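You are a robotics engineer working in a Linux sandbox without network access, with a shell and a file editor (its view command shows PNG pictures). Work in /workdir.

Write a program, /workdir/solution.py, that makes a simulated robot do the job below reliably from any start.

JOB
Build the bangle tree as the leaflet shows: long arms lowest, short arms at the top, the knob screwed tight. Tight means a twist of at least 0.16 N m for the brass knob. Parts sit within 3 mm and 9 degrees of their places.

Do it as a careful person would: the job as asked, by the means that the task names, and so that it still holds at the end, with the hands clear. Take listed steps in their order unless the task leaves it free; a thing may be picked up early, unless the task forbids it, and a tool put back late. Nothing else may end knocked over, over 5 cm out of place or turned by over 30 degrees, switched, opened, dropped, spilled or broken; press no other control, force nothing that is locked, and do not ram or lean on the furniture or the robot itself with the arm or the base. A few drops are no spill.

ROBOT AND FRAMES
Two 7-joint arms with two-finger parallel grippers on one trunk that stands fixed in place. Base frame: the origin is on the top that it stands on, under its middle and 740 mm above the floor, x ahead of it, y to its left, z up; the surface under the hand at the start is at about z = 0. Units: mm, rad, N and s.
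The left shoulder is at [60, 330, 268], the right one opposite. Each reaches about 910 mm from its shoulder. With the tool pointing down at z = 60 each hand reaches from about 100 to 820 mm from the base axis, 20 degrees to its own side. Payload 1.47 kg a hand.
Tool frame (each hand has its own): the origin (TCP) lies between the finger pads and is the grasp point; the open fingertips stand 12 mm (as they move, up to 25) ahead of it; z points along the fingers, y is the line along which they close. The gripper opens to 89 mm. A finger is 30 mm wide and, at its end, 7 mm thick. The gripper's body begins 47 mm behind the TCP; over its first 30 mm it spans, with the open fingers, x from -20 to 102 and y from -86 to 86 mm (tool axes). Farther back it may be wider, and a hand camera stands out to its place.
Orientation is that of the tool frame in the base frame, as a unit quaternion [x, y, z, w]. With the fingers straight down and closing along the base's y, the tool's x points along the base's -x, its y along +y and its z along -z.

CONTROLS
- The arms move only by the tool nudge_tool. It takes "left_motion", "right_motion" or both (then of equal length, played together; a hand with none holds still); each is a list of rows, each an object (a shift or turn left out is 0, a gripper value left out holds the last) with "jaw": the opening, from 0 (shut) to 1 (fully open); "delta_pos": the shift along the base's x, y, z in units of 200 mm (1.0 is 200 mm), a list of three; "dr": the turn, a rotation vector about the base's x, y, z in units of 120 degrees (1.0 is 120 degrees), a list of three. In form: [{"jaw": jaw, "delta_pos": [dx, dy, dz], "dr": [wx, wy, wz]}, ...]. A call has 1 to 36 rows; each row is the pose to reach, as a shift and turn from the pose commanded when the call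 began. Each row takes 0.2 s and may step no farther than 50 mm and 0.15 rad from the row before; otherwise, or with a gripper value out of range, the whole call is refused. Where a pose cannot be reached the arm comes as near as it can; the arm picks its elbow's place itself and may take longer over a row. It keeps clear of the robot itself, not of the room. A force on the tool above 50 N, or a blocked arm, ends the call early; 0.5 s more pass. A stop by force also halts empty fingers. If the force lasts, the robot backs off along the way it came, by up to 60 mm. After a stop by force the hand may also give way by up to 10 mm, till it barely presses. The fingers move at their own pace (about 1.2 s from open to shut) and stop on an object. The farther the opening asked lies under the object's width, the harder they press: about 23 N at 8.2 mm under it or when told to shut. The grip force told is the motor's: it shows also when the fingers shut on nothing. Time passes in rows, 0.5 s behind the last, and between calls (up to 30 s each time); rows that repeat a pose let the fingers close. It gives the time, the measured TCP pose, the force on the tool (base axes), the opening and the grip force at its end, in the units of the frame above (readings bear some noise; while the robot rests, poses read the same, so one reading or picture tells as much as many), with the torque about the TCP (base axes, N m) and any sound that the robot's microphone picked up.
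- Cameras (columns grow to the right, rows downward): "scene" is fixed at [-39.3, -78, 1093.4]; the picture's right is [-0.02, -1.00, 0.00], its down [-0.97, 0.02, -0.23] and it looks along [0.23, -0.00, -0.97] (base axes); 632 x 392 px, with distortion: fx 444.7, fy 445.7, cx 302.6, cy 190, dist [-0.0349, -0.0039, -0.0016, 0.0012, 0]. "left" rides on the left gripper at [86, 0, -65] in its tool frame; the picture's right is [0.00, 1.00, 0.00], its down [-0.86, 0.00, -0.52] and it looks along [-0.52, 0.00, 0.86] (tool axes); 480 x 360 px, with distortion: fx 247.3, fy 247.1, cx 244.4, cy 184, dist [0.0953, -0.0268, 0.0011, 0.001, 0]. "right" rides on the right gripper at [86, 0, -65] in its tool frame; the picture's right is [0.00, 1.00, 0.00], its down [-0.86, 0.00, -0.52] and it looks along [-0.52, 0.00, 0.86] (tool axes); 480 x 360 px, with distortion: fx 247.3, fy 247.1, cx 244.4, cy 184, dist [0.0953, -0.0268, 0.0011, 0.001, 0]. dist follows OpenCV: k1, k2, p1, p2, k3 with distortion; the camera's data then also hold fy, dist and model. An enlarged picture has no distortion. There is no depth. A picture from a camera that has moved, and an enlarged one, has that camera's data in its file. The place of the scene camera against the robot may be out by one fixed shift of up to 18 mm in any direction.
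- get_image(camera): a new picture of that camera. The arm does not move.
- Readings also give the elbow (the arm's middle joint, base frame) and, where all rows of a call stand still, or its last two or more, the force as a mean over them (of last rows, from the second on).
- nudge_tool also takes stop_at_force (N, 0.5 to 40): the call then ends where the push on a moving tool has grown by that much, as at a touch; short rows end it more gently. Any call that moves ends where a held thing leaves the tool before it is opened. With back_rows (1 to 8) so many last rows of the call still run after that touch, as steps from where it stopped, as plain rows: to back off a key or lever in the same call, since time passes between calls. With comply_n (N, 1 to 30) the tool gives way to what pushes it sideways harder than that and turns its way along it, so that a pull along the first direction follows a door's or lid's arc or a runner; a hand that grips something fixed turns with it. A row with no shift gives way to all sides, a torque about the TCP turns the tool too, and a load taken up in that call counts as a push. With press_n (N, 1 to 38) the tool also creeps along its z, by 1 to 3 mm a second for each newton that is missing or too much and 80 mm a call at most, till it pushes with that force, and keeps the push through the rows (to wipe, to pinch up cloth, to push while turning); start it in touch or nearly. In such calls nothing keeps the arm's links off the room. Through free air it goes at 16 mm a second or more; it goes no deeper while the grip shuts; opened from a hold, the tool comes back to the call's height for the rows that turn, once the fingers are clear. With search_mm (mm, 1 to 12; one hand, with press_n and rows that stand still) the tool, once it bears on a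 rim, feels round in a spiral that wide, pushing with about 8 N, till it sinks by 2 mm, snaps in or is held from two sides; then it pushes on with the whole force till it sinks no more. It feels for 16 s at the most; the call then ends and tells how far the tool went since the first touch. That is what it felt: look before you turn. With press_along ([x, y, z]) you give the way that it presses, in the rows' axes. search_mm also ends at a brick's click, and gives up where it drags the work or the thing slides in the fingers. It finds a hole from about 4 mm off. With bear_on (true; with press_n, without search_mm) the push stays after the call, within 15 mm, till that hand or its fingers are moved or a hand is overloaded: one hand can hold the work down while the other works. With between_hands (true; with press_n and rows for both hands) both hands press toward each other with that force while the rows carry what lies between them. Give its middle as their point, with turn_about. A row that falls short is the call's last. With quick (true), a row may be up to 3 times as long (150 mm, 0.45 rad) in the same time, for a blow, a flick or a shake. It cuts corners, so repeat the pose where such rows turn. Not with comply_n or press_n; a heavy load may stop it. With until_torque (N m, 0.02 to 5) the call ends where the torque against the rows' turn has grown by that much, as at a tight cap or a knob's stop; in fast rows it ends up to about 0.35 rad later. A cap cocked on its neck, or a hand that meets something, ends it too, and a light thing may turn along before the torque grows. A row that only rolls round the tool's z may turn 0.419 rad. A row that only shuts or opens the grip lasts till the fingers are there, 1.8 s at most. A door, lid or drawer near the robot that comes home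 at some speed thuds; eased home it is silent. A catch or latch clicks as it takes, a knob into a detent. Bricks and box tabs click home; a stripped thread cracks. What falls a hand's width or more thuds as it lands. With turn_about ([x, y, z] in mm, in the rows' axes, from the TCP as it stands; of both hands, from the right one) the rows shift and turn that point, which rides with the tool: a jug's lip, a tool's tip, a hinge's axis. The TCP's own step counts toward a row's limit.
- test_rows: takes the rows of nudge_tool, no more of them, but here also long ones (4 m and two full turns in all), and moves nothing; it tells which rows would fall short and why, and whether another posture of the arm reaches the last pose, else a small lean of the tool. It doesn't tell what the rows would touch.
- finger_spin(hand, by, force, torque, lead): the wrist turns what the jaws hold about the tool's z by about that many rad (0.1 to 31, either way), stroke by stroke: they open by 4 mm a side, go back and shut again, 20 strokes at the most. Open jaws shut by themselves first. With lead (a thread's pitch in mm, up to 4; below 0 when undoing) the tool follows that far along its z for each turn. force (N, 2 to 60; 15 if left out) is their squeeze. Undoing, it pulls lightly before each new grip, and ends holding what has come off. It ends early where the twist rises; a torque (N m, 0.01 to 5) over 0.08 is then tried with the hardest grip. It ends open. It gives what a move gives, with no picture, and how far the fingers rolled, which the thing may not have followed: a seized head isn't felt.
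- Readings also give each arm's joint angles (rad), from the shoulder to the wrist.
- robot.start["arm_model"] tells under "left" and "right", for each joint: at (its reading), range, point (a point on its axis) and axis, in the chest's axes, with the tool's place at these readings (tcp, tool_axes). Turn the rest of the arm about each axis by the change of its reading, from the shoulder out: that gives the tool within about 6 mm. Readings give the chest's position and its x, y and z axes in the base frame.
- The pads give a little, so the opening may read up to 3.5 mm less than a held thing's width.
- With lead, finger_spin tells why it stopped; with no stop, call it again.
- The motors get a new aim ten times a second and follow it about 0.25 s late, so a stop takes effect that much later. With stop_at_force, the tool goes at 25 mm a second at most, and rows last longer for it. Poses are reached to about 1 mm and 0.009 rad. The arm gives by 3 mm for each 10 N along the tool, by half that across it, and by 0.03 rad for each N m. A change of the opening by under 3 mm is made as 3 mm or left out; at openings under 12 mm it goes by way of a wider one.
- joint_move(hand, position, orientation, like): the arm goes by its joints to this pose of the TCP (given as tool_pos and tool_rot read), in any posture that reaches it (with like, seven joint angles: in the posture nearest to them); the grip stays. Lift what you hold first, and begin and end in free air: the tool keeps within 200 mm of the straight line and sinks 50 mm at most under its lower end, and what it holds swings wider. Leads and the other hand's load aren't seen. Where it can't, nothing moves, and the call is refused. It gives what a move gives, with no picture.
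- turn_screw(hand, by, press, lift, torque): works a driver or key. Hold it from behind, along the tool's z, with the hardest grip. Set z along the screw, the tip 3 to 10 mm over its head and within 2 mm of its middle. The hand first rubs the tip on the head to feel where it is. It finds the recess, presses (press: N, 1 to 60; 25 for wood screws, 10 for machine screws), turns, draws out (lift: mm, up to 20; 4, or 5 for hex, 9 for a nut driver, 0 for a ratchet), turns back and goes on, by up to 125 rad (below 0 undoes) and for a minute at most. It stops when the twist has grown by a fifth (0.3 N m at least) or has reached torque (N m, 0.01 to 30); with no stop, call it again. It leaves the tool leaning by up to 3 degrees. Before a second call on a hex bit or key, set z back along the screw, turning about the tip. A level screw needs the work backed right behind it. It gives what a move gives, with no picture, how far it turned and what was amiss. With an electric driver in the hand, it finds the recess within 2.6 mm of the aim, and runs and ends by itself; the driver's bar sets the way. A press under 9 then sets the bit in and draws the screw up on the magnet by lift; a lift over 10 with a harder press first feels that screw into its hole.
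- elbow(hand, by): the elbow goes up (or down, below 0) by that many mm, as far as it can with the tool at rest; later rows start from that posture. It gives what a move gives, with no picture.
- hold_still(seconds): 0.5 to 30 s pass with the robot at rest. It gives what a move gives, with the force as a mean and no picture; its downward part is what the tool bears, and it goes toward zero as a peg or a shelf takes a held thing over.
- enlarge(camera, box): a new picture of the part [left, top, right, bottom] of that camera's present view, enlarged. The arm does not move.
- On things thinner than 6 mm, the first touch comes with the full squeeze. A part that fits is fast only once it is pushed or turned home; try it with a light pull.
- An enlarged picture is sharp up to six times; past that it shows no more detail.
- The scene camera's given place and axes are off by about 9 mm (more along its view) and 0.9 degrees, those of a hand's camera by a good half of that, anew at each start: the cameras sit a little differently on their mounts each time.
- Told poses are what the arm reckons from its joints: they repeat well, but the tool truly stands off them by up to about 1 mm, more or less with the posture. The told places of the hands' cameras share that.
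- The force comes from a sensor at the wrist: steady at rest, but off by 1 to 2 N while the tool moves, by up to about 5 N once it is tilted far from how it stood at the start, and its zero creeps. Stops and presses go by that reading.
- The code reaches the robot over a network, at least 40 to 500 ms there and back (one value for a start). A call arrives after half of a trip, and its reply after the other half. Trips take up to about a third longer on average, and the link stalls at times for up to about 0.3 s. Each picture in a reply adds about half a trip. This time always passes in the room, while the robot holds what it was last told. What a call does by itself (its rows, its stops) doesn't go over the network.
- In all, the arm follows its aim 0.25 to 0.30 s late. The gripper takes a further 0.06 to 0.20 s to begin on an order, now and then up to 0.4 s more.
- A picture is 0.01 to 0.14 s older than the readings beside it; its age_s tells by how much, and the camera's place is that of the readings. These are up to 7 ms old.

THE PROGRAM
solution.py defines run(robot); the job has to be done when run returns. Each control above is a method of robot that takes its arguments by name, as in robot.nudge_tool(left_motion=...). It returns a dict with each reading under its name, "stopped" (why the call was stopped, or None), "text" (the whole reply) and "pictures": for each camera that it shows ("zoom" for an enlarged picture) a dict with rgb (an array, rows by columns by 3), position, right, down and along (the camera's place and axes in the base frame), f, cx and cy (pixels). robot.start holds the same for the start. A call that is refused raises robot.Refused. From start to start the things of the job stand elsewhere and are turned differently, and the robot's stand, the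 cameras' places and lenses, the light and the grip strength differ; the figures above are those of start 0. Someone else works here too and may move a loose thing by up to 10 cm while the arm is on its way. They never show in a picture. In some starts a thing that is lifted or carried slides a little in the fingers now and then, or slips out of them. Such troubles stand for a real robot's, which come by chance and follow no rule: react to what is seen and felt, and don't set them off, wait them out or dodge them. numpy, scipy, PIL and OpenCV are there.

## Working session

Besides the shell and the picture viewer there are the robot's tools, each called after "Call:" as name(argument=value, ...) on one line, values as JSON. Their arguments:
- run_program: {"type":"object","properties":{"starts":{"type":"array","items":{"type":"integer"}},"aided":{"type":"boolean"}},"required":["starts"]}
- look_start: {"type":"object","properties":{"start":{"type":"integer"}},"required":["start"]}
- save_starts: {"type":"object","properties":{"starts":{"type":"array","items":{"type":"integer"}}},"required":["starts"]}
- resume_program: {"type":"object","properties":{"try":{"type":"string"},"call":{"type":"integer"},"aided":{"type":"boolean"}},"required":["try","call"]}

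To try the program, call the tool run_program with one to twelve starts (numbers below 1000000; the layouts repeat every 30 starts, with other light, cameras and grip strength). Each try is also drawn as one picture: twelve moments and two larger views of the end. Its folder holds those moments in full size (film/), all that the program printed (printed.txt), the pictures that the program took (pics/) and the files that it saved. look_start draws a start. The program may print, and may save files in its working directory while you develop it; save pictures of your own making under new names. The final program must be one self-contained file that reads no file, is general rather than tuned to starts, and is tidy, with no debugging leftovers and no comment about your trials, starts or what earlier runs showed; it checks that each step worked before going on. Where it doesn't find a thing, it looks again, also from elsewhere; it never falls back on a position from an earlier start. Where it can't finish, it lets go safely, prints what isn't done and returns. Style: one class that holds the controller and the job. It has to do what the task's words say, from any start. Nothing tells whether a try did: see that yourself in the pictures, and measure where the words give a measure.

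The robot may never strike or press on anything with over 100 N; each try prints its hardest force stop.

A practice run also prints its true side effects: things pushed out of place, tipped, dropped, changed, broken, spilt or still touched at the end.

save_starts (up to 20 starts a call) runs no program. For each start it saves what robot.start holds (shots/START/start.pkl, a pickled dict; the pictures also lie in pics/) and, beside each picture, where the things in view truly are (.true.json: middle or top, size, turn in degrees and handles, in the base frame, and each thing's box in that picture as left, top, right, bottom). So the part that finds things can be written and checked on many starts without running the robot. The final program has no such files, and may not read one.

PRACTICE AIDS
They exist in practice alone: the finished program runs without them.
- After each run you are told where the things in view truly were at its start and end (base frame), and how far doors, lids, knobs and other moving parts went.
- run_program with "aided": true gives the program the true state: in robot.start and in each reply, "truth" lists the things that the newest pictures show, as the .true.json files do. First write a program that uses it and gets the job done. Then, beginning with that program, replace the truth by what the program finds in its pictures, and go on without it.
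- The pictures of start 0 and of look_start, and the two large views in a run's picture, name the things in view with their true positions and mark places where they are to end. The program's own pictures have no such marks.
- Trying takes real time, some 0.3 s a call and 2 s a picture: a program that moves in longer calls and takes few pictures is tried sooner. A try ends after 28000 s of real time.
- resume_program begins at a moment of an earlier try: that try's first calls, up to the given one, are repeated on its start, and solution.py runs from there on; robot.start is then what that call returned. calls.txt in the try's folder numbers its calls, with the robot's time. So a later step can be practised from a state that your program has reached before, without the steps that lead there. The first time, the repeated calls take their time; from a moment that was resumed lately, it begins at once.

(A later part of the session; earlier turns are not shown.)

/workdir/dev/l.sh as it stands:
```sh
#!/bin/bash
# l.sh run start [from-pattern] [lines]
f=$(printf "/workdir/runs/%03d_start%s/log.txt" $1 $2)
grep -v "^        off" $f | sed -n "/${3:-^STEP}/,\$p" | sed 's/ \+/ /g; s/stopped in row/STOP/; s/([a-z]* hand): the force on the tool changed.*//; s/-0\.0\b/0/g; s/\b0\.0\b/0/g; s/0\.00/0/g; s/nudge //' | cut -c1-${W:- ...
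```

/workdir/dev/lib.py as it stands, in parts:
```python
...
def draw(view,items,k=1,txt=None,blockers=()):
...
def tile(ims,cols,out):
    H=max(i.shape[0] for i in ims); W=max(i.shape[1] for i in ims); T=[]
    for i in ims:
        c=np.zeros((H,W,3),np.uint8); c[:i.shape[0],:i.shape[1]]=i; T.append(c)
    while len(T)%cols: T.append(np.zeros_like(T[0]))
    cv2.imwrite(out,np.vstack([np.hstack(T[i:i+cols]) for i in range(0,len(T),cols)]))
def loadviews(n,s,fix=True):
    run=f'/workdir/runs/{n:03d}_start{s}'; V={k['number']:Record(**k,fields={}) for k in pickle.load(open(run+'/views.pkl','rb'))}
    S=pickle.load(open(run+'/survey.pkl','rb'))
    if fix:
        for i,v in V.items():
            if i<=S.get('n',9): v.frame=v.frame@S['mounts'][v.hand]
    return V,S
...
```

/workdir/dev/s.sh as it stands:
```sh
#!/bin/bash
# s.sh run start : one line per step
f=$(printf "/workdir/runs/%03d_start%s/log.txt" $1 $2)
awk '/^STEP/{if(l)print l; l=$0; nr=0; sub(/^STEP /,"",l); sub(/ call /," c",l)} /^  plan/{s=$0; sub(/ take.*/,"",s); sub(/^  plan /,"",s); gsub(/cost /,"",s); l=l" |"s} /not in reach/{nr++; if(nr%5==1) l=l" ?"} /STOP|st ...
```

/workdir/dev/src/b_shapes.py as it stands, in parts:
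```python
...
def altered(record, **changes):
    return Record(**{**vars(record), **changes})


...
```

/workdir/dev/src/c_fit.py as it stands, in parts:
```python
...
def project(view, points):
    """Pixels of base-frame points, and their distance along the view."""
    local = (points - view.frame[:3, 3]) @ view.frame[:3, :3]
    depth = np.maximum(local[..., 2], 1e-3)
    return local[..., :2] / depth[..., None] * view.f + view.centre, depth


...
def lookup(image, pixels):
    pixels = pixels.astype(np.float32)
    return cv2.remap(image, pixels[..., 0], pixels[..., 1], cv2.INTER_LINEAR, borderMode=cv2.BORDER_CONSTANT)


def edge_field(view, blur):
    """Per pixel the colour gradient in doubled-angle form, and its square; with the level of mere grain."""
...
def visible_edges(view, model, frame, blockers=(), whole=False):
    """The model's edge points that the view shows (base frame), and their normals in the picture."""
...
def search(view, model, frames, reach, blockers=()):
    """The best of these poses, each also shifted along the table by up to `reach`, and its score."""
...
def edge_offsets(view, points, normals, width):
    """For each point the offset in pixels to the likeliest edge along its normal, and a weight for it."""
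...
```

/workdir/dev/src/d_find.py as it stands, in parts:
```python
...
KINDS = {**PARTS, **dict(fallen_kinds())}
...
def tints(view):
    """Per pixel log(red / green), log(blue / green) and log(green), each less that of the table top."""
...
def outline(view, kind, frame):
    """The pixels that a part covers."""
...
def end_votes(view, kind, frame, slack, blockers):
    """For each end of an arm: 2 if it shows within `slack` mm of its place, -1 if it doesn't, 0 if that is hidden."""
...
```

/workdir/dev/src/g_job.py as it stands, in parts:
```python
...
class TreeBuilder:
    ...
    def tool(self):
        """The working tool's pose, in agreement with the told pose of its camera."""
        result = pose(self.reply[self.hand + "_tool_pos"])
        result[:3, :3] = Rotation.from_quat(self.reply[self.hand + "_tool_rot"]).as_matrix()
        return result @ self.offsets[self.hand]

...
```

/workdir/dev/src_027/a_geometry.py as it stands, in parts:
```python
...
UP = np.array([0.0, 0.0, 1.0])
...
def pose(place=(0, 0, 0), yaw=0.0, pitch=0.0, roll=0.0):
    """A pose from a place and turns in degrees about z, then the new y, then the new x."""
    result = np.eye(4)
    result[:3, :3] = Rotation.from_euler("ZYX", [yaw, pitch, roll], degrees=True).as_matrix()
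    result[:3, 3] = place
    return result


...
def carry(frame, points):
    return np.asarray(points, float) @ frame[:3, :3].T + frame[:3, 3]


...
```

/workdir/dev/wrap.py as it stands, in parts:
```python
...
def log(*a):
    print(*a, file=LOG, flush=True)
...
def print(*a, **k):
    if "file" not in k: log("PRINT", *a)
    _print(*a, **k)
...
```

View /workdir/pics/a.png

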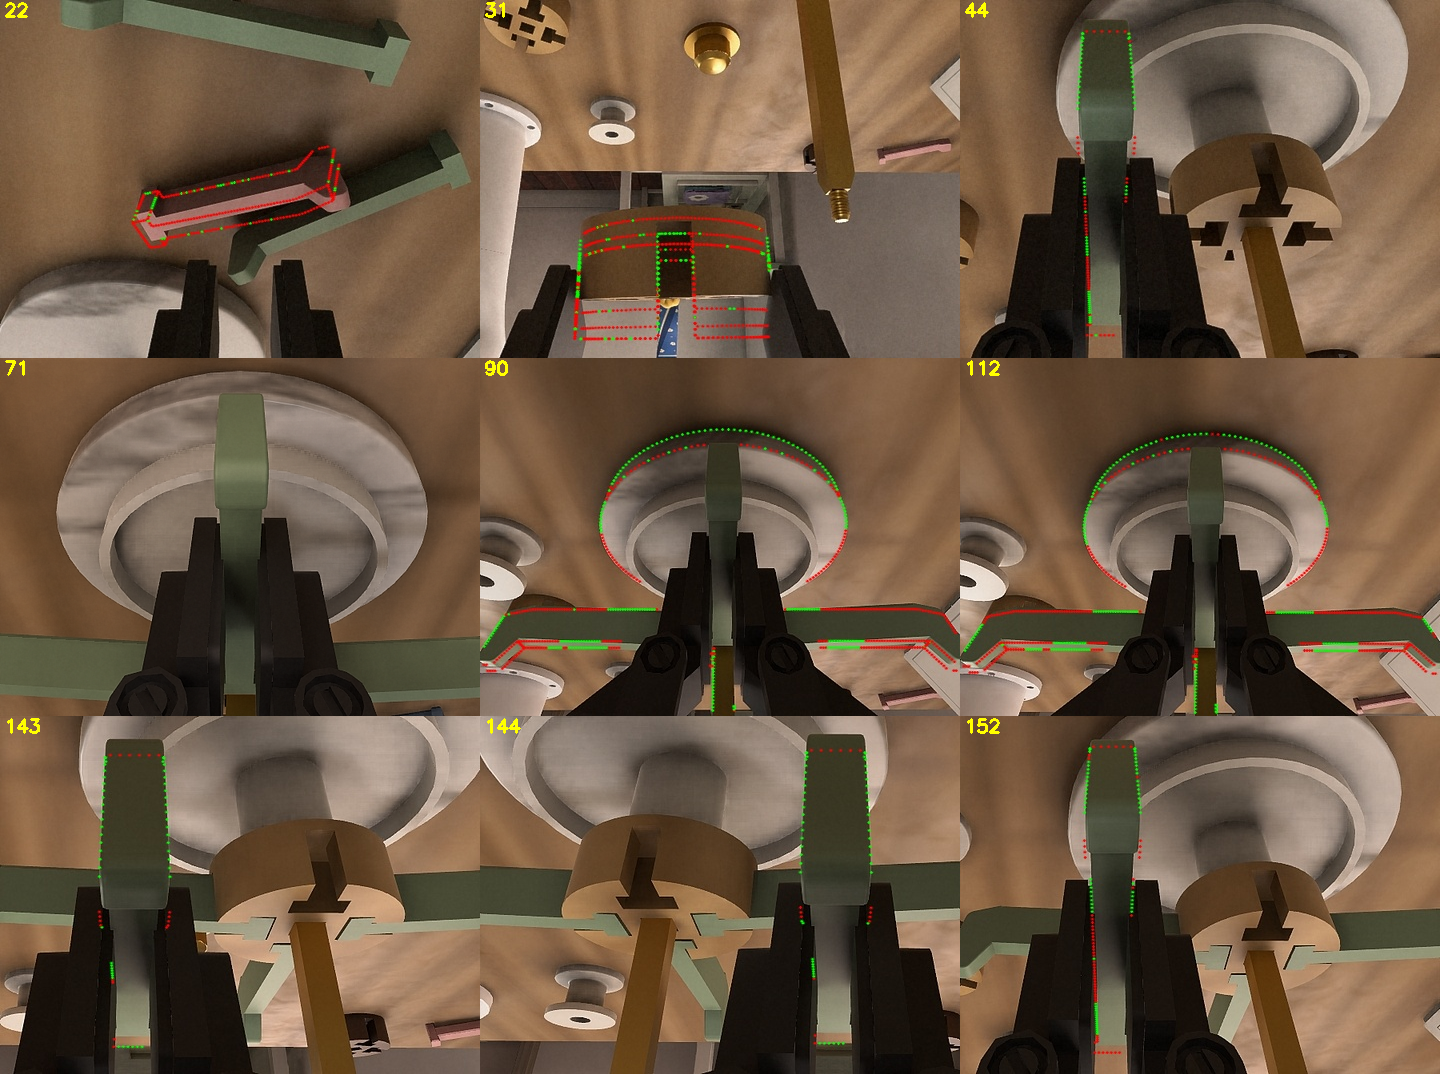

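```bash
cd /workdir; grep -h "votes" runs/029_start*/log.txt | awk '{print $3,$4,$5}' | sort | uniq -c; for s in 1 19 11 14 15; do echo "== $s"; grep -B4 "^PRINT Setback" runs/029_start$s/log.txt | grep -v "^--" | sed 's/ \+/ /g; s/-0\.0\b/0/g; s/\b0\.0\b/0/g; s/0\.00/0/g; s/nudge //' | cut -c1-260; done
```

```text
      6 [ 2. -1.]
      2 [-1. -1.] 
      1 [-1. 0.] 
      6 [-1. 2.] 
     10 [0. 0.] 
     20 [0. 2.] 
     52 [2. 0.] 
    125 [2. 2.] 
== 1
 t499.4 r 4 [337.7 -107.9 125.2|-91.0 12.2 -179.8] F [-0.4 0.1 0.1] M 0.02 o 7.9 j3 1.1 j7 1.5 e 527 
 t501.2 r 3 [338.0 -109.3 112.1|-91.3 12.6 179.7] F [-0.5 0. -0.2] M -0.01 o 7.9 j3 1.1 j7 1.5 e 532 
 t505.8 r 17 [338.1 -109.3 91.4|-91.2 12.6 179.8] F [-0.6 -0.4 0.3] M -0.05 o 7.9 j3 1.2 j7 1.5 e 538 
 votes 54 [ 2. -1.]
PRINT Setback: the long arm has shifted in the fingers
== 19
 t308.1 r 5 [402.4 -400.2 128.4|-15.1 12.1 179.8] F [ 0.1 -0.5 -0.2] M -0.05 o 8.0 j3 0.8 j7 0 e 563 
 fit [30] ['long arm'] share 0.74 n 86 (-0 0.07 0|0.03 -0.01 -0.06) [402.3 -400.0 100.5|-15.2 0.2 -0.1]
 votes 29 [ 2. -1.]
 votes 30 [ 2. -1.]
PRINT Setback: the long arm has shifted in the fingers
 t733.1 r 1 [382.5 -374.7 241.2|-60.3 7.6 180.0] F [ 0.6 -0.2 -0.5] M -0.08 o 21.6 j3 0.1 j7 0.8 e 556 
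 t737.3 r 16 [487.3 5.0 82.1|0.3 0 -179.9] F [ 0.8 -0.1 -0.1] M -0.13 o 21.6 j3 0.5 j7 0.8 e 509 
 fit [79] ['medium arm'] share 0.19 n 39 (-0.30 -0.03 0.53|0 0 0.88) [475.6 5.2 0|-178.7 0 0]
 fit [79] ['medium arm'] share 0.20 n 44 (-0.02 0.11 -0.12|-0.01 0 0.08) [475.8 4.1 1.4|-179.5 0 0]
PRINT Setback: the medium arm isn't where it was
 t1302.5 r 5 [277.6 -313.0 232.7|-149.2 0.5 -179.9] F [ 0.8 -0.3 -1. ] M 0.09 o 8.0 j3 -0.1 j7 2.8 e 476 
 fit [153] ['short arm'] share 0.68 n 32 (-0 0 0|-0 -0 -0) [290.6 -305.6 208.1|-149.3 -0.3 0.1]
 votes 152 [-1. 2.]
 votes 153 [-1. 2.]
PRINT Setback: the short arm has shifted in the fingers
 fit [172, 173] [] share 0.71 n 569 (0.08 -0.64 0.24|-0.23 -0.01 0.80) [356.8 -332.0 0.2|32.6 0 -0.2]
 t1555.8 r 9 [368.0 -349.7 286.6|-60.1 -4.9 -179.8] F [ 0.8 -0.3 -0.9] M -0.08 o 38.8 j3 0.6 j7 0.6 e 503 
 fit [174] ['foot'] share 0.98 n 128 (-0.16 0.10 -0.10|0.01 0 -0) [356.6 -332.1 -0.1|32.6 0 0]
 fit [174] ['knob'] share 0.16 n 35 (-2.09 1.53 0.69|0.05 -1.12 -0) [353.4 -332.5 186.7|32.6 -1.1 0.1]
PRINT Setback: the knob isn't in its place
 t1631.4 r 3 [298.7 -540.6 64.6|-14.8 0 -179.7] F [ 1. 0.3 -1. ] M -0.14 o 43.6 j3 0.2 j7 -0.5 e 566 
 t1633.8 r 7 [299.3 -540.5 29.5|-14.8 -0.2 179.8] F [ 1. 0.1 -0.8] M -0.16 o 43.6 j3 0.2 j7 -0.5 e 563 
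 t1635.4 r 1 [299.4 -540.6 30.1|-14.8 -0.4 179.7] F [ 1.2 -0.7 0.7] M -0.14 o 30.0 j3 0.2 j7 -0.5 e 563 
 t1637.8 r 15 [318.6 -510.6 108.9|-14.3 -0.4 -180.0] F [ 0.9 -0.1 -1.2] M -0.14 o 0 j3 0.3 j7 -0.5 e 561 stopped in row 7 (right hand): the held thing left the tool
PRINT Setback: the right hand didn't get there: stopped in row 7 (right hand): the held thing left the tool; the commanded pose is now the measured one
== 11
 t1048.6 l 8 [274.8 274.1 30.8|34.1 24.2 -179.7] F [-1.1 0.2 -0.9] M 0.04 o 22.4 j3 0.9 j7 0.2 e 562 
 fit [124, 125] ['short arm'] share 0.79 n 213 (-0.36 -0.05 -0.30|-0.02 0.15 0.01) [253.5 259.7 -0.5|33.9 0.1 0]
 t1051.6 l 1 [275.4 274.2 30.8|34.1 24.0 -179.7] F [-1. 0.2 -0.9] M 0.03 o 8.0 j3 0.9 j7 0.2 e 562 
 not in reach l 35 [245.4 -56.9 241.4|-179.9 23.9 180.0] left hand would fall short: row 29, 30, 31, 32, 33, 34, 35 (row 29: the arm would meet the robot's body; short by 2.0 mm and 0.803 rad; another posture of the arm reaches the last pose)
PRINT Setback: the left hand would fall short
== 14
STEP 5 long arm t 586.9 call 403
 plan long arm right fit cost 6.0 take [367.3 -150.4 29.9|-160.2 12.0 -180.0] give [326.2 -448.9 89.9|104.0 12.0 180.0]
 t589.5 r 1 [365.3 -549.1 215.6|-59.6 8.0 -179.8] F [0.3 0.4 0.7] M 0.06 o 22.0 j3 0.3 j7 0.3 e 565 
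 not in reach r 36 [373.6 -160.4 92.7|-167.6 11.9 -180.0] right hand would fall short: row 27, 28, 29, 30, 31, 32, 33, 34 (row 27: the arm would meet the robot's body; short by 1.0 mm and 0.471 rad; another posture of the arm reaches the last pose)
PRINT Setback: the right hand would fall short
== 15
 t1247.5 r 3 [413.5 -576.4 58.1|-69.5 0 179.9] F [0.1 0.2 0.3] M 0.02 o 71.6 j3 -0.1 j7 0.6 e 547 
 t1250.1 r 8 [414.2 -577.2 23.7|-69.5 0 -179.9] F [0.1 0.2 0.2] M 0.02 o 71.6 j3 -0.1 j7 0.6 e 537 
 t1252.0 r 1 [414.2 -577.4 23.1|-69.5 0 179.9] F [-0.3 0.3 0.1] M 0.06 o 57.6 j3 -0.1 j7 0.6 e 536 
 not in reach r 32 [305.9 -127.6 232.9|114.8 0 180.0] right hand would fall short: row 30, 31, 32 (row 30: the arm would meet the robot's body; short by 2.0 mm and 0.995 rad; another posture of the arm reaches the last pose)
PRINT Setback: the right hand would fall short
```

```bash
cd /workdir; for s in 1 19 11 14 15; do echo "== $s"; W=130 dev/s.sh 29 $s | awk '{printf "%s\n",$0}' | grep -E "move|right right|left right| \?|s s|!!" ; tail -1 runs/029_start$s/log.txt; done
```

```text
== 1
5 long arm t 446.2 c303 ? |long arm right fit 5.2 !!the long arm has shifted in the fingers s
5 long arm t 554.8 c381 ? ? |long arm right move 8.9 s
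5 long arm t 608.3 c414 ? |long arm right move 8.4 s
5 long arm t 657.2 c437 |long arm right move 8.7 s
5 long arm t 688.1 c455 ? ? ? ? |long arm right move 10.7 s
11 medium arm t 1156.5 c789 |medium arm left move 10.1 s
17 short arm t 1567.6 c1095 |short arm left move 7.2 s
18 knob t 1669.2 c1164 |knob right fit 4.0 s !!The tree is built and its knob is tight.
wall 3297 cpu 238 {'test_rows': [469, 561.6], 'nudge_tool': [415, 1361.5], 'joint_move': [11, 37.8], 'hold_still': [158, 252.9], 'enlarge': [158, 219.6], 'finger_spin': [3, 525.2]}
== 19
0 - t 135.6 c71 |medium arm right move 6.3 s
2 long arm t 278.7 c171 |long arm right fit 1.6 !!the long arm has shifted in the fingers s
5 long arm t 513.7 c385 |foot right move 0.2 s
8 medium arm t 730.3 c541 |medium arm right fit 1.2 !!the medium arm isn't where it was
16 short arm t 1197.9 c948 |short arm right fit 5.6 s s
17 short arm t 1254.4 c1001 |short arm right fit 7.4 !!the short arm has shifted in the fingers s
17 short arm t 1350.1 c1062 ? |short arm right fit 5.0 s s s
18 knob t 1418.7 c1125 |knob right fit 2.6 s !!the knob isn't in its place
18 - t 1589.7 c1216 |knob right move 5.2 s
18 knob t 1623.0 c1236 |knob right fit 2.6 s s !!the right hand didn't get there: stopped in row 7 (right hand): the held thing le
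18 knob t 1672.1 c1274 |knob right fit 2.6 s !!The tree is built and its knob is tight.
wall 3462 cpu 246 {'test_rows': [480, 419.5], 'nudge_tool': [448, 1398.1], 'joint_move': [3, 8.1], 'hold_still': [190, 290.5], 'enlarge': [190, 248.0], 'finger_spin': [10, 753.1]}
== 11
0 - t 125.2 c71 |spool right move 2.4 s |pale hub right move 2.7 s
1 pale hub t 233.8 c150 |pale hub right fit 1.4 s s
5 long arm t 442.2 c347 |long arm left move 9.1
16 short arm t 1036.0 c893 |short arm left fit 3.4 ? !!the left hand would fall short s
17 short arm t 1141.6 c989 |short arm left move 9.5 s
18 knob t 1220.9 c1058 |knob left fit 5.5 s !!The tree is built and its knob is tight.
wall 2673 cpu 175 {'test_rows': [409, 289.1], 'nudge_tool': [387, 1192.5], 'joint_move': [6, 20.3], 'hold_still': [150, 212.9], 'enlarge': [150, 172.1], 'finger_spin': [3, 524.0]}
== 14
0 - t 140.5 c71 |dish right move 2.8 s |spool right move 2.8 s |pale hub right move 2.5 s |dark hub right move 3.2 s |foot right m
0 dish t 297.1 c168 ? |dish right fit 3.4 s
3 long arm t 470.1 c301 |long arm right fit 2.8 s s
5 long arm t 586.9 c403 |long arm right fit 6.0 ? !!the right hand would fall short
5 long arm t 611.0 c426 |long arm right move 6.5 s
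9 medium arm t 890.7 c624 |medium arm right fit 2.1 s s s s s s s s s
11 medium arm t 1060.8 c788 |medium arm right move 7.9 s
11 medium arm t 1092.2 c806 |medium arm right fit 1.9 s s
17 short arm t 1432.4 c1088 ? |short arm right move 8.5 s
17 short arm t 1469.1 c1110 ? ? |short arm right fit 2.9
18 knob t 1526.9 c1165 |knob right fit 2.5 s !!The tree is built and its knob is tight.
wall 3149 cpu 197 {'test_rows': [456, 431.6], 'nudge_tool': [438, 1402.1], 'joint_move': [3, 8.1], 'hold_still': [156, 281.4], 'enlarge': [156, 210.8], 'finger_spin': [3, 527.2]}
== 15
0 - t 135.8 c71 ? |pale hub right move 5.8 s |long arm right move 3.8 s |long arm right move 3.0 s |long arm right move 3.1 s |med
4 long arm t 555.4 c379 ? |long arm right move 6.1 s
5 long arm t 664.0 c455 |long arm right move 6.3 s
9 medium arm t 917.4 c653 |medium arm right fit 1.7 s s
10 medium arm t 978.4 c706 ? |medium arm right fit 7.9
10 medium arm t 1004.8 c716 ? |medium arm right fit 8.1 s
11 medium arm t 1077.0 c769 |medium arm right move 8.1
11 medium arm t 1106.5 c787 ? ? |medium arm right fit 4.1 s
13 pale hub t 1236.1 c895 |pale hub right fit 1.0 ? !!the right hand would fall short
17 short arm t 1533.8 c1137 |short arm right move 9.7
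17 short arm t 1553.1 c1143 |short arm right move 10.7
18 knob t 1640.1 c1210 |knob right fit 2.5 s !!The tree is built and its knob is tight.
wall 3169 cpu 289 {'test_rows': [482, 503.3], 'nudge_tool': [445, 1308.8], 'joint_move': [5, 18.9], 'hold_still': [161, 240.3], 'enlarge': [161, 205.7], 'finger_spin': [3, 500.4]}
```

```bash
cd /workdir; dev/l.sh 29 19 "^STEP 18 knob t 1418" 48; dev/l.sh 29 14 "^STEP 9 medium arm t 890" 75 | tail -66
```

```text
STEP 18 knob t 1418.7 call 1125
 plan knob right fit cost 2.6 take [413.5 -717.2 30.0|-60.0 0 180.0] give [357.2 -329.7 216.0|-28.2 0 180.0]
 t1421.7 r 1 [382.6 -373.1 269.8|-60.0 7.9 -179.8] F [ 0.5 -0.2 -1.1] M -0.09 o 43.2 j3 -0.8 j7 1.2 e 522 
 t1425.8 r 15 [413.0 -716.6 84.8|-59.8 0.1 180.0] F [ 0.5 0.1 -0.7] M -0.03 o 43.2 j3 -2.1 j7 0.7 e 485 
 fit [166] ['knob'] share 0.78 n 181 (0.04 -0.31 1.37|0.02 -0.01 0) [414.1 -716.0 0.9|0 0 0]
 fit [166] ['knob'] share 0.78 n 181 (-0.45 0.68 -0.60|0.02 -0 -0) [414.1 -716.0 0.9|0 0 0]
 t1429.1 r 3 [413.7 -715.1 65.0|-60.0 0.1 -179.9] F [ 0.5 0.2 -0.9] M -0.02 o 43.2 j3 -2.1 j7 0.7 e 478 
 t1431.4 r 7 [414.1 -715.6 30.0|-60.0 0.1 -179.9] F [ 0.6 0.1 -1. ] M -0.04 o 43.2 j3 -2.2 j7 0.8 e 462 
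 t1433.0 r 1 [414.0 -715.5 30.2|-60.0 0 -179.8] F [ 0.2 -0.1 -0.6] M -0.04 o 30.0 j3 -2.2 j7 0.8 e 462 
 t1437.9 r 19 [356.6 -328.7 239.8|-28.2 0.1 179.9] F [ 0.4 -0.1 -2.3] M -0.07 o 30.0 j3 -0.7 j7 1.0 e 502 
 t1439.9 r 4 [383.0 -280.9 239.3|-28.2 -0.3 -179.9] F [ 0.7 -0.1 -2.1] M -0.12 o 30.0 j3 -0.6 j7 1.0 e 526 
 fit [167] ['knob'] share 0.78 n 108 (-0.17 -0.15 0.55|-0.02 -0.01 0) [383.3 -282.0 210.2|31.8 -0.2 -0.3]
 t1443.9 r 5 [330.0 -378.0 239.2|-28.2 0.1 179.8] F [ 0.8 -0.1 -2.2] M -0.12 o 30.0 j3 -0.7 j7 0.9 e 473 
 fit [168] ['knob'] share 0.84 n 116 (-0.02 -0.04 0.05|-0.02 -0.02 0) [330.6 -378.0 210.7|31.8 0.2 0]
 fit [167, 168] ['pale hub'] share 0.81 n 695 (-1.53 0.35 1.23|-0.02 -0.12 -0.43) [355.7 -330.2 165.2|32.4 -0.1 0]
 t1447.7 r 4 [355.7 -329.6 235.8|-28.7 0 -179.8] F [ 0.7 0. -1.9] M -0.11 o 30.0 j3 -0.7 j7 1.0 e 500 
 t1449.0 r 1 [355.2 -329.9 230.9|-28.8 0.1 -179.8] F [ 0.2 -0.4 -2.2] M -0.07 o 30.0 j3 -0.7 j7 1.0 e 500 
 t1451.0 r 5 [355.9 -330.3 225.8|-28.8 0.1 -179.8] F [ 0.7 -0.1 -2.2] M -0.11 o 30.0 j3 -0.7 j7 1.0 e 501 
 t1452.9 r 16 [355.9 -330.1 225.4|-28.8 0.1 -179.8] F [ 0.2 0.4 -0.9] M -0.13 o 30.0 j3 -0.7 j7 1.0 e 501 STOP 4 
 t1507.7 r finge 0 [354.0 -329.9 222.2|-48.9 -0.1 179.7] F [ 0.6 0.1 -0.7] M -0.06 o 0 j3 0.6 j7 0.5 e 512 heard: thud|fingers rolled: 11.345|strokes: 4|stopped: the grip shut
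 t1510.0 r finge 0 [354.0 -329.9 222.2|-48.9 -0.1 179.7] F [ 0.5 0. -1. ] M -0.06 o 0 j3 0.6 j7 0.5 e 512 fingers rolled: 0|strokes: 0|stopped: the jaws are shut, and hold not
 t1512.3 r finge 0 [354.0 -329.9 222.2|-48.9 -0.1 179.7] F [ 0.6 0.1 -0.9] M -0.05 o 0 j3 0.6 j7 0.5 e 512 fingers rolled: 0|strokes: 0|stopped: the jaws are shut, and hold no
 t1514.5 r finge 0 [354.0 -329.9 222.2|-48.9 -0.1 179.7] F [ 0.7 0. -0.8] M -0.07 o 0 j3 0.6 j7 0.5 e 512 fingers rolled: 0|strokes: 0|stopped: the jaws are shut, and hold not
 t1516.8 r finge 0 [354.0 -329.9 222.2|-48.9 -0.1 179.7] F [ 0.6 0.1 -0.8] M -0.06 o 0 j3 0.6 j7 0.5 e 512 fingers rolled: 0|strokes: 0|stopped: the jaws are shut, and hold no
 t1519.1 r finge 0 [354.0 -329.9 222.2|-48.9 -0.1 179.7] F [ 0.6 0.1 -0.8] M -0.05 o 0 j3 0.6 j7 0.5 e 512 fingers rolled: 0|strokes: 0|stopped: the jaws are shut, and hold no
 t1521.3 r finge 0 [354.0 -329.9 222.2|-48.9 -0.1 179.7] F [ 0.6 0. -0.8] M -0.06 o 0 j3 0.6 j7 0.5 e 512 fingers rolled: 0|strokes: 0|stopped: the jaws are shut, and hold not
 t1523.1 r 1 [354.0 -329.9 222.1|-48.9 -0.1 179.7] F [ 0.5 -0.1 -0.9] M -0.07 o 38.8 j3 0.6 j7 0.5 e 512 
 t1524.7 r 3 [353.6 -329.6 252.6|-48.9 -0.1 179.7] F [ 0.6 0. -1.2] M -0.09 o 38.8 j3 0.6 j7 0.5 e 510 
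 t1527.3 r 6 [396.2 -362.8 279.4|-39.9 8.0 180.0] F [ 0.5 0. -1. ] M -0.09 o 38.8 j3 0.5 j7 0.3 e 552 
 fit [169] ['foot'] share 0.88 n 113 (0.22 0.34 -0.34|0 -0 -0) [356.1 -331.5 -0.3|31.8 0 0]
 fit [169] ['knob'] share 0.19 n 38 (-0.92 -0.10 0.97|0.08 2.83 0) [354.7 -332.1 187.0|31.8 2.8 0.1]
 t1532.7 r 9 [351.4 -322.9 288.9|-59.8 -17.9 -180.0] F [ 0.8 -0.4 -1.1] M -0.06 o 38.8 j3 0.7 j7 0.7 e 453 
 fit [170] ['foot'] share 0.94 n 72 (-0.09 0.69 -0.46|-0 0 -0) [356.8 -332.1 -0.5|31.8 0 0]
 fit [170] ['knob'] share 0.13 n 25 (1.90 -0.27 -1.12|-0.04 0.71 -0) [359.1 -330.8 184.9|31.8 0.7 0]
 t1538.0 r 8 [349.6 -293.0 239.3|-80.0 -31.1 180.0] F [ 1. -0.2 -1. ] M 0.03 o 38.8 j3 1.0 j7 1.2 e 401 
 fit [171] ['foot'] share 0.92 n 69 (0.26 -0.48 0.09|0 -0 0) [357.2 -332.4 0.1|31.8 0 0]
 t1542.0 r 3 [349.3 -292.9 260.1|-80.1 -31.0 180.0] F [ 0.8 0.1 -1.3] M 0.09 o 38.8 j3 1.0 j7 1.2 e 404 
 fit [172, 173] [] share 0.71 n 569 (0.08 -0.64 0.24|-0.23 -0.01 0.80) [356.8 -332.0 0.2|32.6 0 -0.2]
 t1555.8 r 9 [368.0 -349.7 286.6|-60.1 -4.9 -179.8] F [ 0.8 -0.3 -0.9] M -0.08 o 38.8 j3 0.6 j7 0.6 e 503 
 fit [174] ['foot'] share 0.98 n 128 (-0.16 0.10 -0.10|0.01 0 -0) [356.6 -332.1 -0.1|32.6 0 0]
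 fit [174] ['knob'] share 0.16 n 35 (-2.09 1.53 0.69|0.05 -1.12 -0) [353.4 -332.5 186.7|32.6 -1.1 0.1]
PRINT Setback: the knob isn't in its place
 t1559.2 r 1 [367.1 -349.3 286.9|-60.0 -5.1 -179.9] F [ 0.6 -0.1 -0.9] M -0.06 o 14.0 j3 0.6 j7 0.6 e 503 
 t1562.4 r 9 [349.2 -292.9 239.7|-80.0 -31.0 180.0] F [ 0.8 -0.1 -0.9] M 0.04 o 14.0 j3 1.0 j7 1.2 e 405 
 fit [175] ['foot'] share 0.94 n 76 (0.26 -0.49 0.18|-0.51 -0.21 -0) [357.1 -332.3 0.2|32.6 -0.2 -0.5]
 t1566.5 r 3 [350.0 -292.9 260.0|-80.1 -30.9 -179.9] F [ 0.9 0.1 -1.2] M 0.10 o 14.0 j3 1.0 j7 1.2 e 405 
 fit [176, 177] [] share 0.62 n 856 (0.21 -0.77 0.16|-0.28 -0.02 0.02) [356.7 -331.9 0.2|32.7 0 -0.3]
 t1579.2 r 5 [360.4 -310.0 239.2|-79.7 -30.8 179.9] F [ 0.7 0. -1.5] M 0.10 o 14.0 j3 1.0 j7 1.2 e 412 
 t907.3 r 1 [244.2 -213.5 31.8|8.9 23.8 -179.8] F [0.6 0.5 1.1] M -0.01 o 8.0 j3 -1.2 j7 0.4 e 557 
 t912.0 r 18 [399.4 -541.9 241.3|-31.5 23.8 -179.8] F [0.9 0.3 0.9] M -0.01 o 8.0 j3 -1.8 j7 0.3 e 534 
 fit [87] [] share 0.87 n 634 (-0.42 0.48 0.80|-0.23 -0.16 -0.25) [340.0 -505.8 0.8|13.9 -0.2 -0.2]
 t916.0 r 4 [399.5 -542.1 185.0|-31.3 24.1 -179.8] F [1.1 0.1 1.1] M -0.02 o 8.0 j3 -1.8 j7 0.3 e 523 
 t918.2 r 4 [429.0 -495.9 185.9|-31.4 24.0 -179.8] F [0.7 0.6 0.9] M 0.05 o 8.0 j3 -1.8 j7 0.4 e 520 
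 fit [88] ['medium arm'] share 0.74 n 45 (0 -0.71 -0|-0 0.02 -0.02) [414.9 -488.1 154.2|-31.5 0.1 0.2]
 t922.4 r 5 [370.7 -589.6 185.5|-31.6 23.9 179.8] F [0.6 0.5 1.2] M 0.06 o 8.0 j3 -1.9 j7 0.2 e 523 
 fit [89] ['medium arm'] share 0.80 n 49 (0 0.01 -0|-0.01 0.02 -0.01) [356.4 -581.2 154.1|-31.5 0.1 -0.3]
 votes 88 [0. 2.]
 votes 89 [0. 2.]
 fit [88, 89] ['dark hub'] share 0.81 n 774 (0.41 0.01 1.22|0.04 0.31 -0.17) [340.2 -506.0 111.2|148.2 0.3 0]
 t926.4 r 4 [400.0 -541.7 182.7|-32.0 23.5 179.8] F [0.7 0.3 1. ] M 0.03 o 8.0 j3 -1.8 j7 0.3 e 524 
 t928.1 r 3 [399.6 -542.2 169.7|-32.0 23.6 179.7] F [ 0.7 -0.1 1.2] M 0.01 o 8.0 j3 -1.8 j7 0.3 e 521 
 t930.9 r 17 [400.5 -542.1 164.1|-32.0 23.6 179.7] F [0.9 0.3 1.9] M 0 o 8.0 j3 -1.9 j7 0.4 e 519 STOP 8 
 t932.1 r 1 [400.5 -542.1 165.0|-32.0 23.5 179.8] F [0.7 0.3 1.4] M 0.04 o 8.0 j3 -1.9 j7 0.4 e 519 
 t933.9 r 13 [400.6 -542.1 164.1|-32.0 23.5 179.8] F [0.7 0.3 2. ] M 0.02 o 8.0 j3 -1.9 j7 0.4 e 519 STOP 3 
 t935.2 r 1 [399.6 -541.6 164.8|-32.0 23.5 179.8] F [0.6 0.1 1.1] M 0.02 o 8.0 j3 -1.9 j7 0.4 e 520 
 t936.5 r 1 [399.4 -541.8 170.1|-32.0 23.5 179.8] F [0.2 0.3 1.2] M 0.08 o 8.0 j3 -1.8 j7 0.3 e 521 
 t937.8 r 1 [400.4 -542.3 169.9|-31.3 23.4 -179.7] F [0.1 0.4 1.2] M 0.10 o 8.0 j3 -1.8 j7 0.3 e 520 
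 t940.5 r 17 [401.3 -542.8 164.1|-31.3 23.5 -179.6] F [0.9 0.2 2. ] M -0.06 o 8.0 j3 -1.9 j7 0.3 e 518 STOP 8 
 t941.7 r 1 [401.2 -542.6 165.3|-31.3 23.5 -179.7] F [0.6 0.1 1. ] M 0.01 o 8.0 j3 -1.9 j7 0.3 e 518 
 t943.5 r 13 [401.3 -542.7 164.4|-31.3 23.6 -179.8] F [0.5 0.1 2.1] M 0 o 8.0 j3 -1.9 j7 0.3 e 517 STOP 3 
 t945.0 r 1 [401.4 -542.8 165.2|-31.3 23.4 -179.7] F [0.3 0. 1.2] M 0.06 o 8.0 j3 -1.9 j7 0.3 e 518 
 t946.2 r 1 [401.1 -542.9 170.1|-31.3 23.5 -179.8] F [0.6 0.1 1.5] M 0.05 o 8.0 j3 -1.8 j7 0.3 e 519 
 t947.5 r 1 [399.2 -541.5 169.6|-32.0 23.5 -179.9] F [0.7 0.4 1.1] M 0.02 o 8.0 j3 -1.8 j7 0.3 e 520 
 t950.1 r 17 [400.0 -541.5 163.9|-31.8 23.5 -179.8] F [0.4 0.2 1.8] M -0.03 o 8.0 j3 -1.8 j7 0.3 e 518 STOP 8 
 t951.4 r 1 [399.4 -542.3 165.0|-31.9 23.4 -179.7] F [0.5 0.3 1. ] M 0.04 o 8.0 j3 -1.8 j7 0.3 e 519 
 t953.2 r 13 [399.4 -542.1 164.2|-31.9 23.4 -179.7] F [0.6 0.3 1.7] M -0 o 8.0 j3 -1.8 j7 0.3 e 518 STOP 3 
 t954.4 r 1 [399.4 -542.2 165.3|-31.8 23.4 -179.8] F [0.8 0.3 1.2] M 0.02 o 8.0 j3 -1.8 j7 0.3 e 519 
 t955.7 r 1 [399.0 -541.7 169.6|-31.8 23.4 -179.8] F [0.4 0.2 0.9] M 0.04 o 8.0 j3 -1.8 j7 0.3 e 520 
 t957.4 r 3 [399.0 -541.5 187.2|-31.9 23.4 -179.7] F [0.5 0.2 0.8] M 0.02 o 8.0 j3 -1.8 j7 0.3 e 524 
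 t959.5 r 4 [429.0 -495.7 185.5|-31.6 24.1 179.7] F [0.8 0.1 0.9] M -0.01 o 8.0 j3 -1.8 j7 0.4 e 519 
 fit [90] ['medium arm'] share 0.81 n 48 (0 0.04 -0|-0.02 0.02 -0) [414.4 -488.0 154.0|-31.5 0.2 -0.3]
 t963.6 r 5 [371.3 -588.8 186.0|-31.5 24.0 179.7] F [0.7 0.3 1.2] M 0.02 o 8.0 j3 -1.8 j7 0.2 e 520 
 fit [91] ['medium arm'] share 0.82 n 47 (0 0.03 -0|-0.01 0.03 -0) [357.4 -581.2 154.6|-31.5 0.2 -0.3]
 votes 90 [0. 2.]
 votes 91 [0. 2.]
 fit [90, 91] ['dark hub'] share 0.86 n 821 (1.66 0.23 1.14|-0.11 0.07 -0.17) [339.0 -505.5 111.1|148.2 0.1 -0.1]
 t967.5 r 4 [398.6 -541.2 182.8|-31.8 23.3 -179.7] F [0.9 0.1 0.8] M -0.03 o 8.0 j3 -1.8 j7 0.3 e 524 
 t969.2 r 3 [400.2 -543.0 170.1|-31.8 24.0 -179.7] F [0.7 0. 1.2] M 0 o 8.0 j3 -1.8 j7 0.3 e 518 
 t971.6 r 17 [400.1 -542.9 164.0|-31.8 24.0 -179.7] F [ 0.7 -0.2 1.5] M -0.01 o 8.0 j3 -1.9 j7 0.4 e 516 STOP 7 
 t972.9 r 1 [400.2 -543.0 165.2|-31.8 23.9 -179.7] F [0.7 0.3 1.1] M 0.03 o 8.0 j3 -1.9 j7 0.4 e 517 
 t974.7 r 13 [400.2 -543.0 164.1|-31.8 24.0 -179.7] F [ 0.7 -0.2 2. ] M -0.01 o 8.0 j3 -1.9 j7 0.4 e 516 STOP 3 
 t976.0 r 1 [400.3 -542.8 165.1|-31.8 23.9 -179.7] F [0.2 0.1 1.3] M 0.07 o 8.0 j3 -1.9 j7 0.4 e 517 
 t977.3 r 1 [400.5 -542.9 169.2|-31.8 23.9 -179.7] F [0.5 0.2 1. ] M 0.03 o 8.0 j3 -1.8 j7 0.4 e 518 
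 t978.7 r 1 [396.8 -540.7 169.9|-31.7 23.7 179.9] F [0.7 0.1 0.7] M -0.02 o 8.0 j3 -1.8 j7 0.3 e 521 
 t981.9 r 17 [397.6 -541.4 160.1|-31.7 23.6 179.8] F [ 1.4 -0.4 1.1] M 0.08 o 8.0 j3 -1.8 j7 0.4 e 518 STOP 11 
 t983.2 r 1 [397.7 -541.4 160.9|-31.7 23.7 179.9] F [0.6 0. 1.3] M 0.07 o 8.0 j3 -1.8 j7 0.4 e 518 
 t986.3 r 10 [397.7 -541.2 150.0|-31.7 23.7 179.9] F [0.8 0. 1.4] M 0.06 o 8.0 j3 -1.9 j7 0.4 e 514 
 votes 92 [0. 2.]
 fit [93] [] share 0.93 n 189 (-0.08 0.06 1.49|-0.06 -0.12 -0.03) [340.5 -506.2 1.5|14.1 -0.1 -0.1]
 t992.3 r 5 [397.7 -541.2 145.9|-31.7 23.9 -180.0] F [1. 0.1 3.6] M -0.07 o 8.0 j3 -1.9 j7 0.4 e 513 
 t993.8 r 1 [397.4 -541.1 145.4|-31.6 23.6 180.0] F [0.4 0.5 1.3] M 0.09 o 16.8 j3 -1.9 j7 0.4 e 513 
 t995.4 r 3 [397.2 -540.4 175.6|-31.6 23.6 179.9] F [0.7 0.2 1.3] M 0.03 o 16.8 j3 -1.8 j7 0.3 e 522 
 t999.9 r 14 [332.1 -554.9 242.5|-100.1 7.9 -179.9] F [0.8 0.3 1.3] M 0.08 o 16.8 j3 -0.9 j7 1.3 e 535 
 fit [94] ['foot'] share 0.82 n 260 (-0.56 0.01 0.12|-0.03 -0.04 -0.02) [340.0 -505.2 0.1|14.1 0 0]
 fit [94] ['dark hub'] share 0.84 n 279 (-0.29 -0.44 -0.12|-0.29 -0.18 -0.31) [339.7 -504.1 109.9|148.1 -0.2 -0.3]
 fit [94] ['medium arm'] share 0.88 n 196 (-0.08 -0.83 0.79|-0.10 -0.94 -0.27) [384.2 -533.0 113.1|-31.9 3.1 -0.1]
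STEP 10 medium arm t 1001.2 call 739
 plan medium arm right fit cost 2.3 take [339.9 -245.2 27.2|2.1 0 180.0] give [308.6 -555.6 141.2|-121.9 0 -180.0]
 t1004.0 r 1 [332.1 -556.1 242.5|-100.1 8.0 -180.0] F [0.6 0.3 1.1] M 0.08 o 22.0 j3 -0.9 j7 1.3 e 536 
 t1008.9 r 19 [340.4 -244.3 81.5|2.0 -0.1 180.0] F [0.2 0.5 1.5] M -0.02 o 22.0 j3 -0.7 j7 0.6 e 553 
 fit [95] ['medium arm'] share 0.96 n 250 (0.89 -0.01 0.88|-0.02 -0.03 0.17) [333.3 -246.4 0.4|2.2 0 0]
 fit [95] ['medium arm'] share 0.95 n 249 (-0.54 0.05 -1.03|-0.02 -0.03 0.17) [333.4 -246.4 0.5|2.2 0 0]
 t1012.8 r 3 [340.0 -246.6 62.1|2.1 -0.1 -180.0] F [0.4 0.1 1.4] M -0.05 o 22.0 j3 -0.7 j7 0.5 e 558 
 t1015.2 r 7 [339.7 -246.3 27.1|2.1 0 179.9] F [1.2 0.4 1.4] M -0.15 o 22.0 j3 -0.8 j7 0.5 e 563 
```

```bash
cd /workdir/dev; cat > t31.py <<'E'
from lib import *
import re
def steps(n,s):
    out=[]; cur=None
    for l in open(f'/workdir/runs/{n:03d}_start{s}/log.txt'):
        m=re.match(r'STEP .* call (\d+)',l)
        if m: cur=int(m[1])
        out.append((cur,l))
    return out
if __name__=='__main__':
  ims=[]
  for s,v,prev in ((10,71,70),(1,54,53),(19,30,30),(19,153,153)):
    V,S=loadviews(29,s); L=steps(29,s)
    l=[l for c,l in L if f'fit [{prev}] [' in l and 'arm' in l][-1]
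    kind=re.search(r"\['(.*)'\]",l)[1]
    a=[float(x) for x in re.findall(r'-?\d+\.\d+',l.split(')')[1])]
    F=pose(a[:3],*a[3:]); grip=inv(V[prev].tool)@F
    view=V[v]; T=view.tool@grip
    im=draw(view,[(KINDS[kind].shape,T)],txt=f'{s} {v}'); ims.append(im)
    print(s,v,end_votes(view,kind,T,3 if v!=prev else 1.4,[]))
  tile(ims,2,'/workdir/pics/a.png')
E
python3 t31.py; cd ..; for r in 027 029; do for f in runs/${r}_start*/log.txt; do grep -B3 -m1 "finge 0" $f | sed 's/ \+/ /g' | cut -c1-75 | awk -v f=$f 'NR==3{printf "%s %s", f, $0} NR==4{print " ->", $7}'; done; done
```

```text
10 71 [ 2. -1.]
1 54 [ 2. -1.]
19 30 [ 2. -1.]
19 153 [-1.  2.]
runs/027_start16/log.txt  t1352.5 r nudge 9 [361.0 -140.3 222.6|68.0 -0.1 180.0] F [-0.7 -0.1 -0.5]  -> 219.7|-122.6
runs/027_start18/log.txt  t2137.8 r nudge 9 [370.0 -271.1 223.2|37.4 0.2 179.9] F [ 0.5 -0.2 -3.1] o -> 219.8|147.1
runs/027_start2/log.txt  t1348.0 r nudge 9 [310.1 -142.2 222.1|3.3 0.5 179.8] F [-0.5 0.7 -2.2] o 3 -> 220.4|-136.8
runs/027_start4/log.txt  t1613.5 r nudge 9 [275.0 29.4 222.4|27.3 0.0 179.8] F [ 0. -0.5 1.6] o 29. -> 219.5|-133.0
runs/027_start5/log.txt  t1480.5 l nudge 9 [275.0 -51.6 222.9|-89.3 0.0 -179.7] F [-1.5 3.1 -0.3] o -> 220.7|89.9
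runs/027_start6/log.txt  t1292.4 r nudge 8 [331.9 -56.4 223.0|13.5 0.2 -179.9] F [-2.6 2.5 0.5] o 2 -> 221.2|-156.9
runs/029_start1/log.txt  t1715.1 r nudge 17 [338.2 -45.5 222.6|13.6 0.3 179.9] F [-0.9 0. 0. ] M 0. -> 220.2|-156.9
runs/029_start11/log.txt  t1250.0 l nudge 16 [315.8 -55.8 223.2|-60.4 0.3 -179.7] F [-0.2 0.5 0.2] M -> 221.1|149.6
runs/029_start14/log.txt  t1561.8 r nudge 17 [339.5 -505.6 222.8|-1.0 -0.2 180.0] F [ 0.2 -0.2 1.5]  -> 220.1|178.6
runs/029_start15/log.txt  t1675.2 r nudge 17 [307.1 -125.9 225.2|11.2 0.5 179.9] F [-0.8 -0.1 0.2] M -> 221.1|-169.3
runs/029_start19/log.txt  t1452.9 r nudge 16 [355.9 -330.1 225.4|-28.8 0.1 -179.8] F [ 0.2 0.4 -0.9] -> 222.2|-48.9
```

View /workdir/pics/a.png

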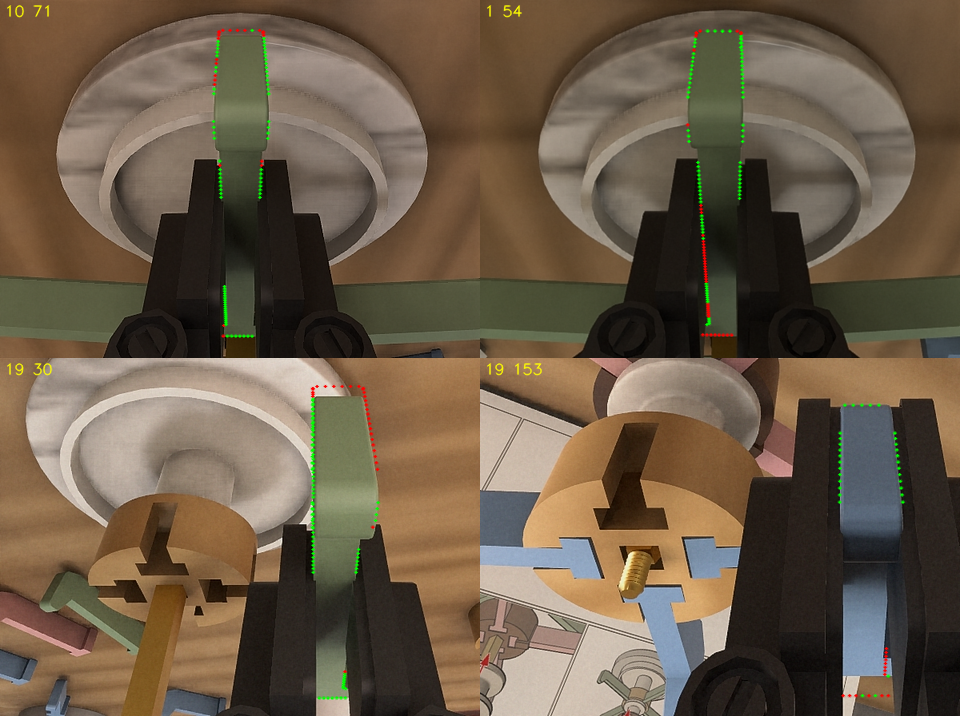

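```bash
cd /workdir/dev; cat > t32.py <<'E'
from t31 import *
for s,v,prev in ((10,71,70),(1,54,53)):
    V,S=loadviews(29,s); L=steps(29,s)
    l=[l for c,l in L if f'fit [{prev}] [' in l and 'arm' in l][-1]
    kind=re.search(r"\['(.*)'\]",l)[1]
    a=[float(x) for x in re.findall(r'-?\d+\.\d+',l.split(')')[1])]
    F=pose(a[:3],*a[3:]); grip=inv(V[prev].tool)@F
    view=V[v]; frame=view.tool@grip; slack=3
    model, hues = KINDS[kind].shape, tints(view)[..., :2]
    body = hues[outline(view, kind, frame) & (view.rgb.max(2) > 50)]
    for end, sign in enumerate((-1, 1)):
        chosen = (np.abs(model.tangents[:, 1]) > 0.9) & (sign * model.points[:, 0] > KINDS[kind].length / 2 - 4)
        edge = altered(model, points=model.points[chosen], tangents=model.tangents[chosen])
        points, normals = visible_edges(view, edge, frame, [])
        pixels, depth = project(view, points)
        reach = slack * view.f / depth.mean()
        offsets, weights = edge_offsets(view, points, normals, reach)
        inward = project(view, carry(frame, 9 * UP))[0] - pixels.mean(0)
        inside = lookup(hues, (pixels + 1.3 * reach * inward / norm(inward))[None])[0]
        print(s,end,reach,offsets,weights,np.median(body,0),np.median(norm(inside - np.median(body, 0), axis=1)),edge_field(view,0.8)[1])
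E
python3 t32.py; cd ..; dev/l.sh 29 15 "^STEP 18 knob" 22 | tail -14
```

```text
10 0 10.016213913422202 [0.52 0.55 0.54 0.57 0.56 0.56 0.48 0.  ] [1. 1. 1. 1. 1. 1. 1. 0.] [-0.35  0.05] 0.047164403 0.00044
10 1 16.54858215830401 [-16.21 -16.69 -16.94 -17.24 -16.58 -16.02] [0.62 0.6  0.59 0.58 0.6  0.62] [-0.35  0.05] 0.041852355 0.00044
1 0 10.035290948725317 [ 1.51  1.55  1.6   1.62  1.62  1.3  -9.44  0.  ] [0.99 0.99 0.98 0.98 0.98 0.99 0.64 0.  ] [-0.34  0.04] 0.07586307 0.00044
1 1 16.725743810405763 [-20.55  -7.62 -20.73 -20.46 -19.98 -19.73] [0.47 0.81 0.46 0.47 0.49 0.5 ] [-0.34  0.04] 0.02805854 0.00044
 t1655.0 r 1 [450.6 -499.6 30.2|15.1 0 -179.7] F [0.3 0.2 0.3] M 0.04 o 30.0 j3 -0.1 j7 -0.7 e 540 
 t1660.1 r 20 [304.5 -126.9 240.2|9.9 -0.1 179.8] F [ 0.2 -0.1 -1. ] M -0 o 30.0 j3 0.5 j7 0.3 e 536 
 t1662.2 r 4 [295.1 -73.6 240.0|9.5 -0.1 -179.8] F [-0.1 0. -1. ] M 0.03 o 30.0 j3 0.6 j7 0.4 e 545 
 fit [159] ['knob'] share 0.76 n 102 (-0.09 -0.91 0.05|0.01 -0.02 0) [295.1 -74.6 209.8|-5.5 0 0.3]
 t1666.3 r 5 [314.3 -181.9 240.0|9.5 -0.1 179.9] F [-0.1 0.2 -0.8] M 0.02 o 30.0 j3 0.3 j7 0.2 e 529 
 fit [160] ['knob'] share 0.82 n 109 (-0.30 -0.11 -0.47|0.01 -0 0) [313.3 -182.8 209.4|-5.5 -0.1 -0.1]
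 fit [159, 160] ['pale hub'] share 0.85 n 542 (-1.31 -0.76 -0.31|0.07 -0.10 1.01) [306.3 -126.9 163.7|174.8 -0.1 0.1]
 t1670.1 r 4 [307.2 -125.1 236.0|10.7 -0.1 179.9] F [-0.2 -0.2 -1.1] M 0.04 o 30.0 j3 0.5 j7 0.3 e 538 
 t1671.3 r 1 [307.1 -125.8 231.3|11.2 0.5 179.9] F [-0.1 0. -0.8] M 0.02 o 30.0 j3 0.5 j7 0.2 e 539 
 t1673.3 r 5 [307.1 -126.0 226.4|11.2 0.5 179.9] F [ 0.1 0. -0.8] M 0 o 30.0 j3 0.5 j7 0.2 e 540 
 t1675.2 r 17 [307.1 -125.9 225.2|11.2 0.5 179.9] F [-0.8 -0.1 0.2] M 0.01 o 30.0 j3 0.5 j7 0.2 e 540 STOP 5 
 t1740.8 r finge 0 [307.9 -126.5 221.1|-169.3 0.4 179.6] F [-0.1 0.3 -0.1] M -0 o 45.2 j3 0.9 j7 3.1 e 487 fingers rolled: 18.85|strokes: 7
 t1804.3 r finge 0 [308.1 -126.1 218.3|-169.7 0.5 -179.6] F [-0.1 0.1 0. ] M -0.02 o 45.2 j3 0.9 j7 3.1 e 482 fingers rolled: 15.708|strokes: 6
 t1850.2 r finge 0 [305.2 -125.8 216.7|-6.3 -0.4 -180.0] F [0.2 0.3 0.1] M -0.02 o 45.6 j3 0.4 j7 0.6 e 543 fingers rolled: 6.336|strokes: 5|stopped: the twist at the wrist ro
```

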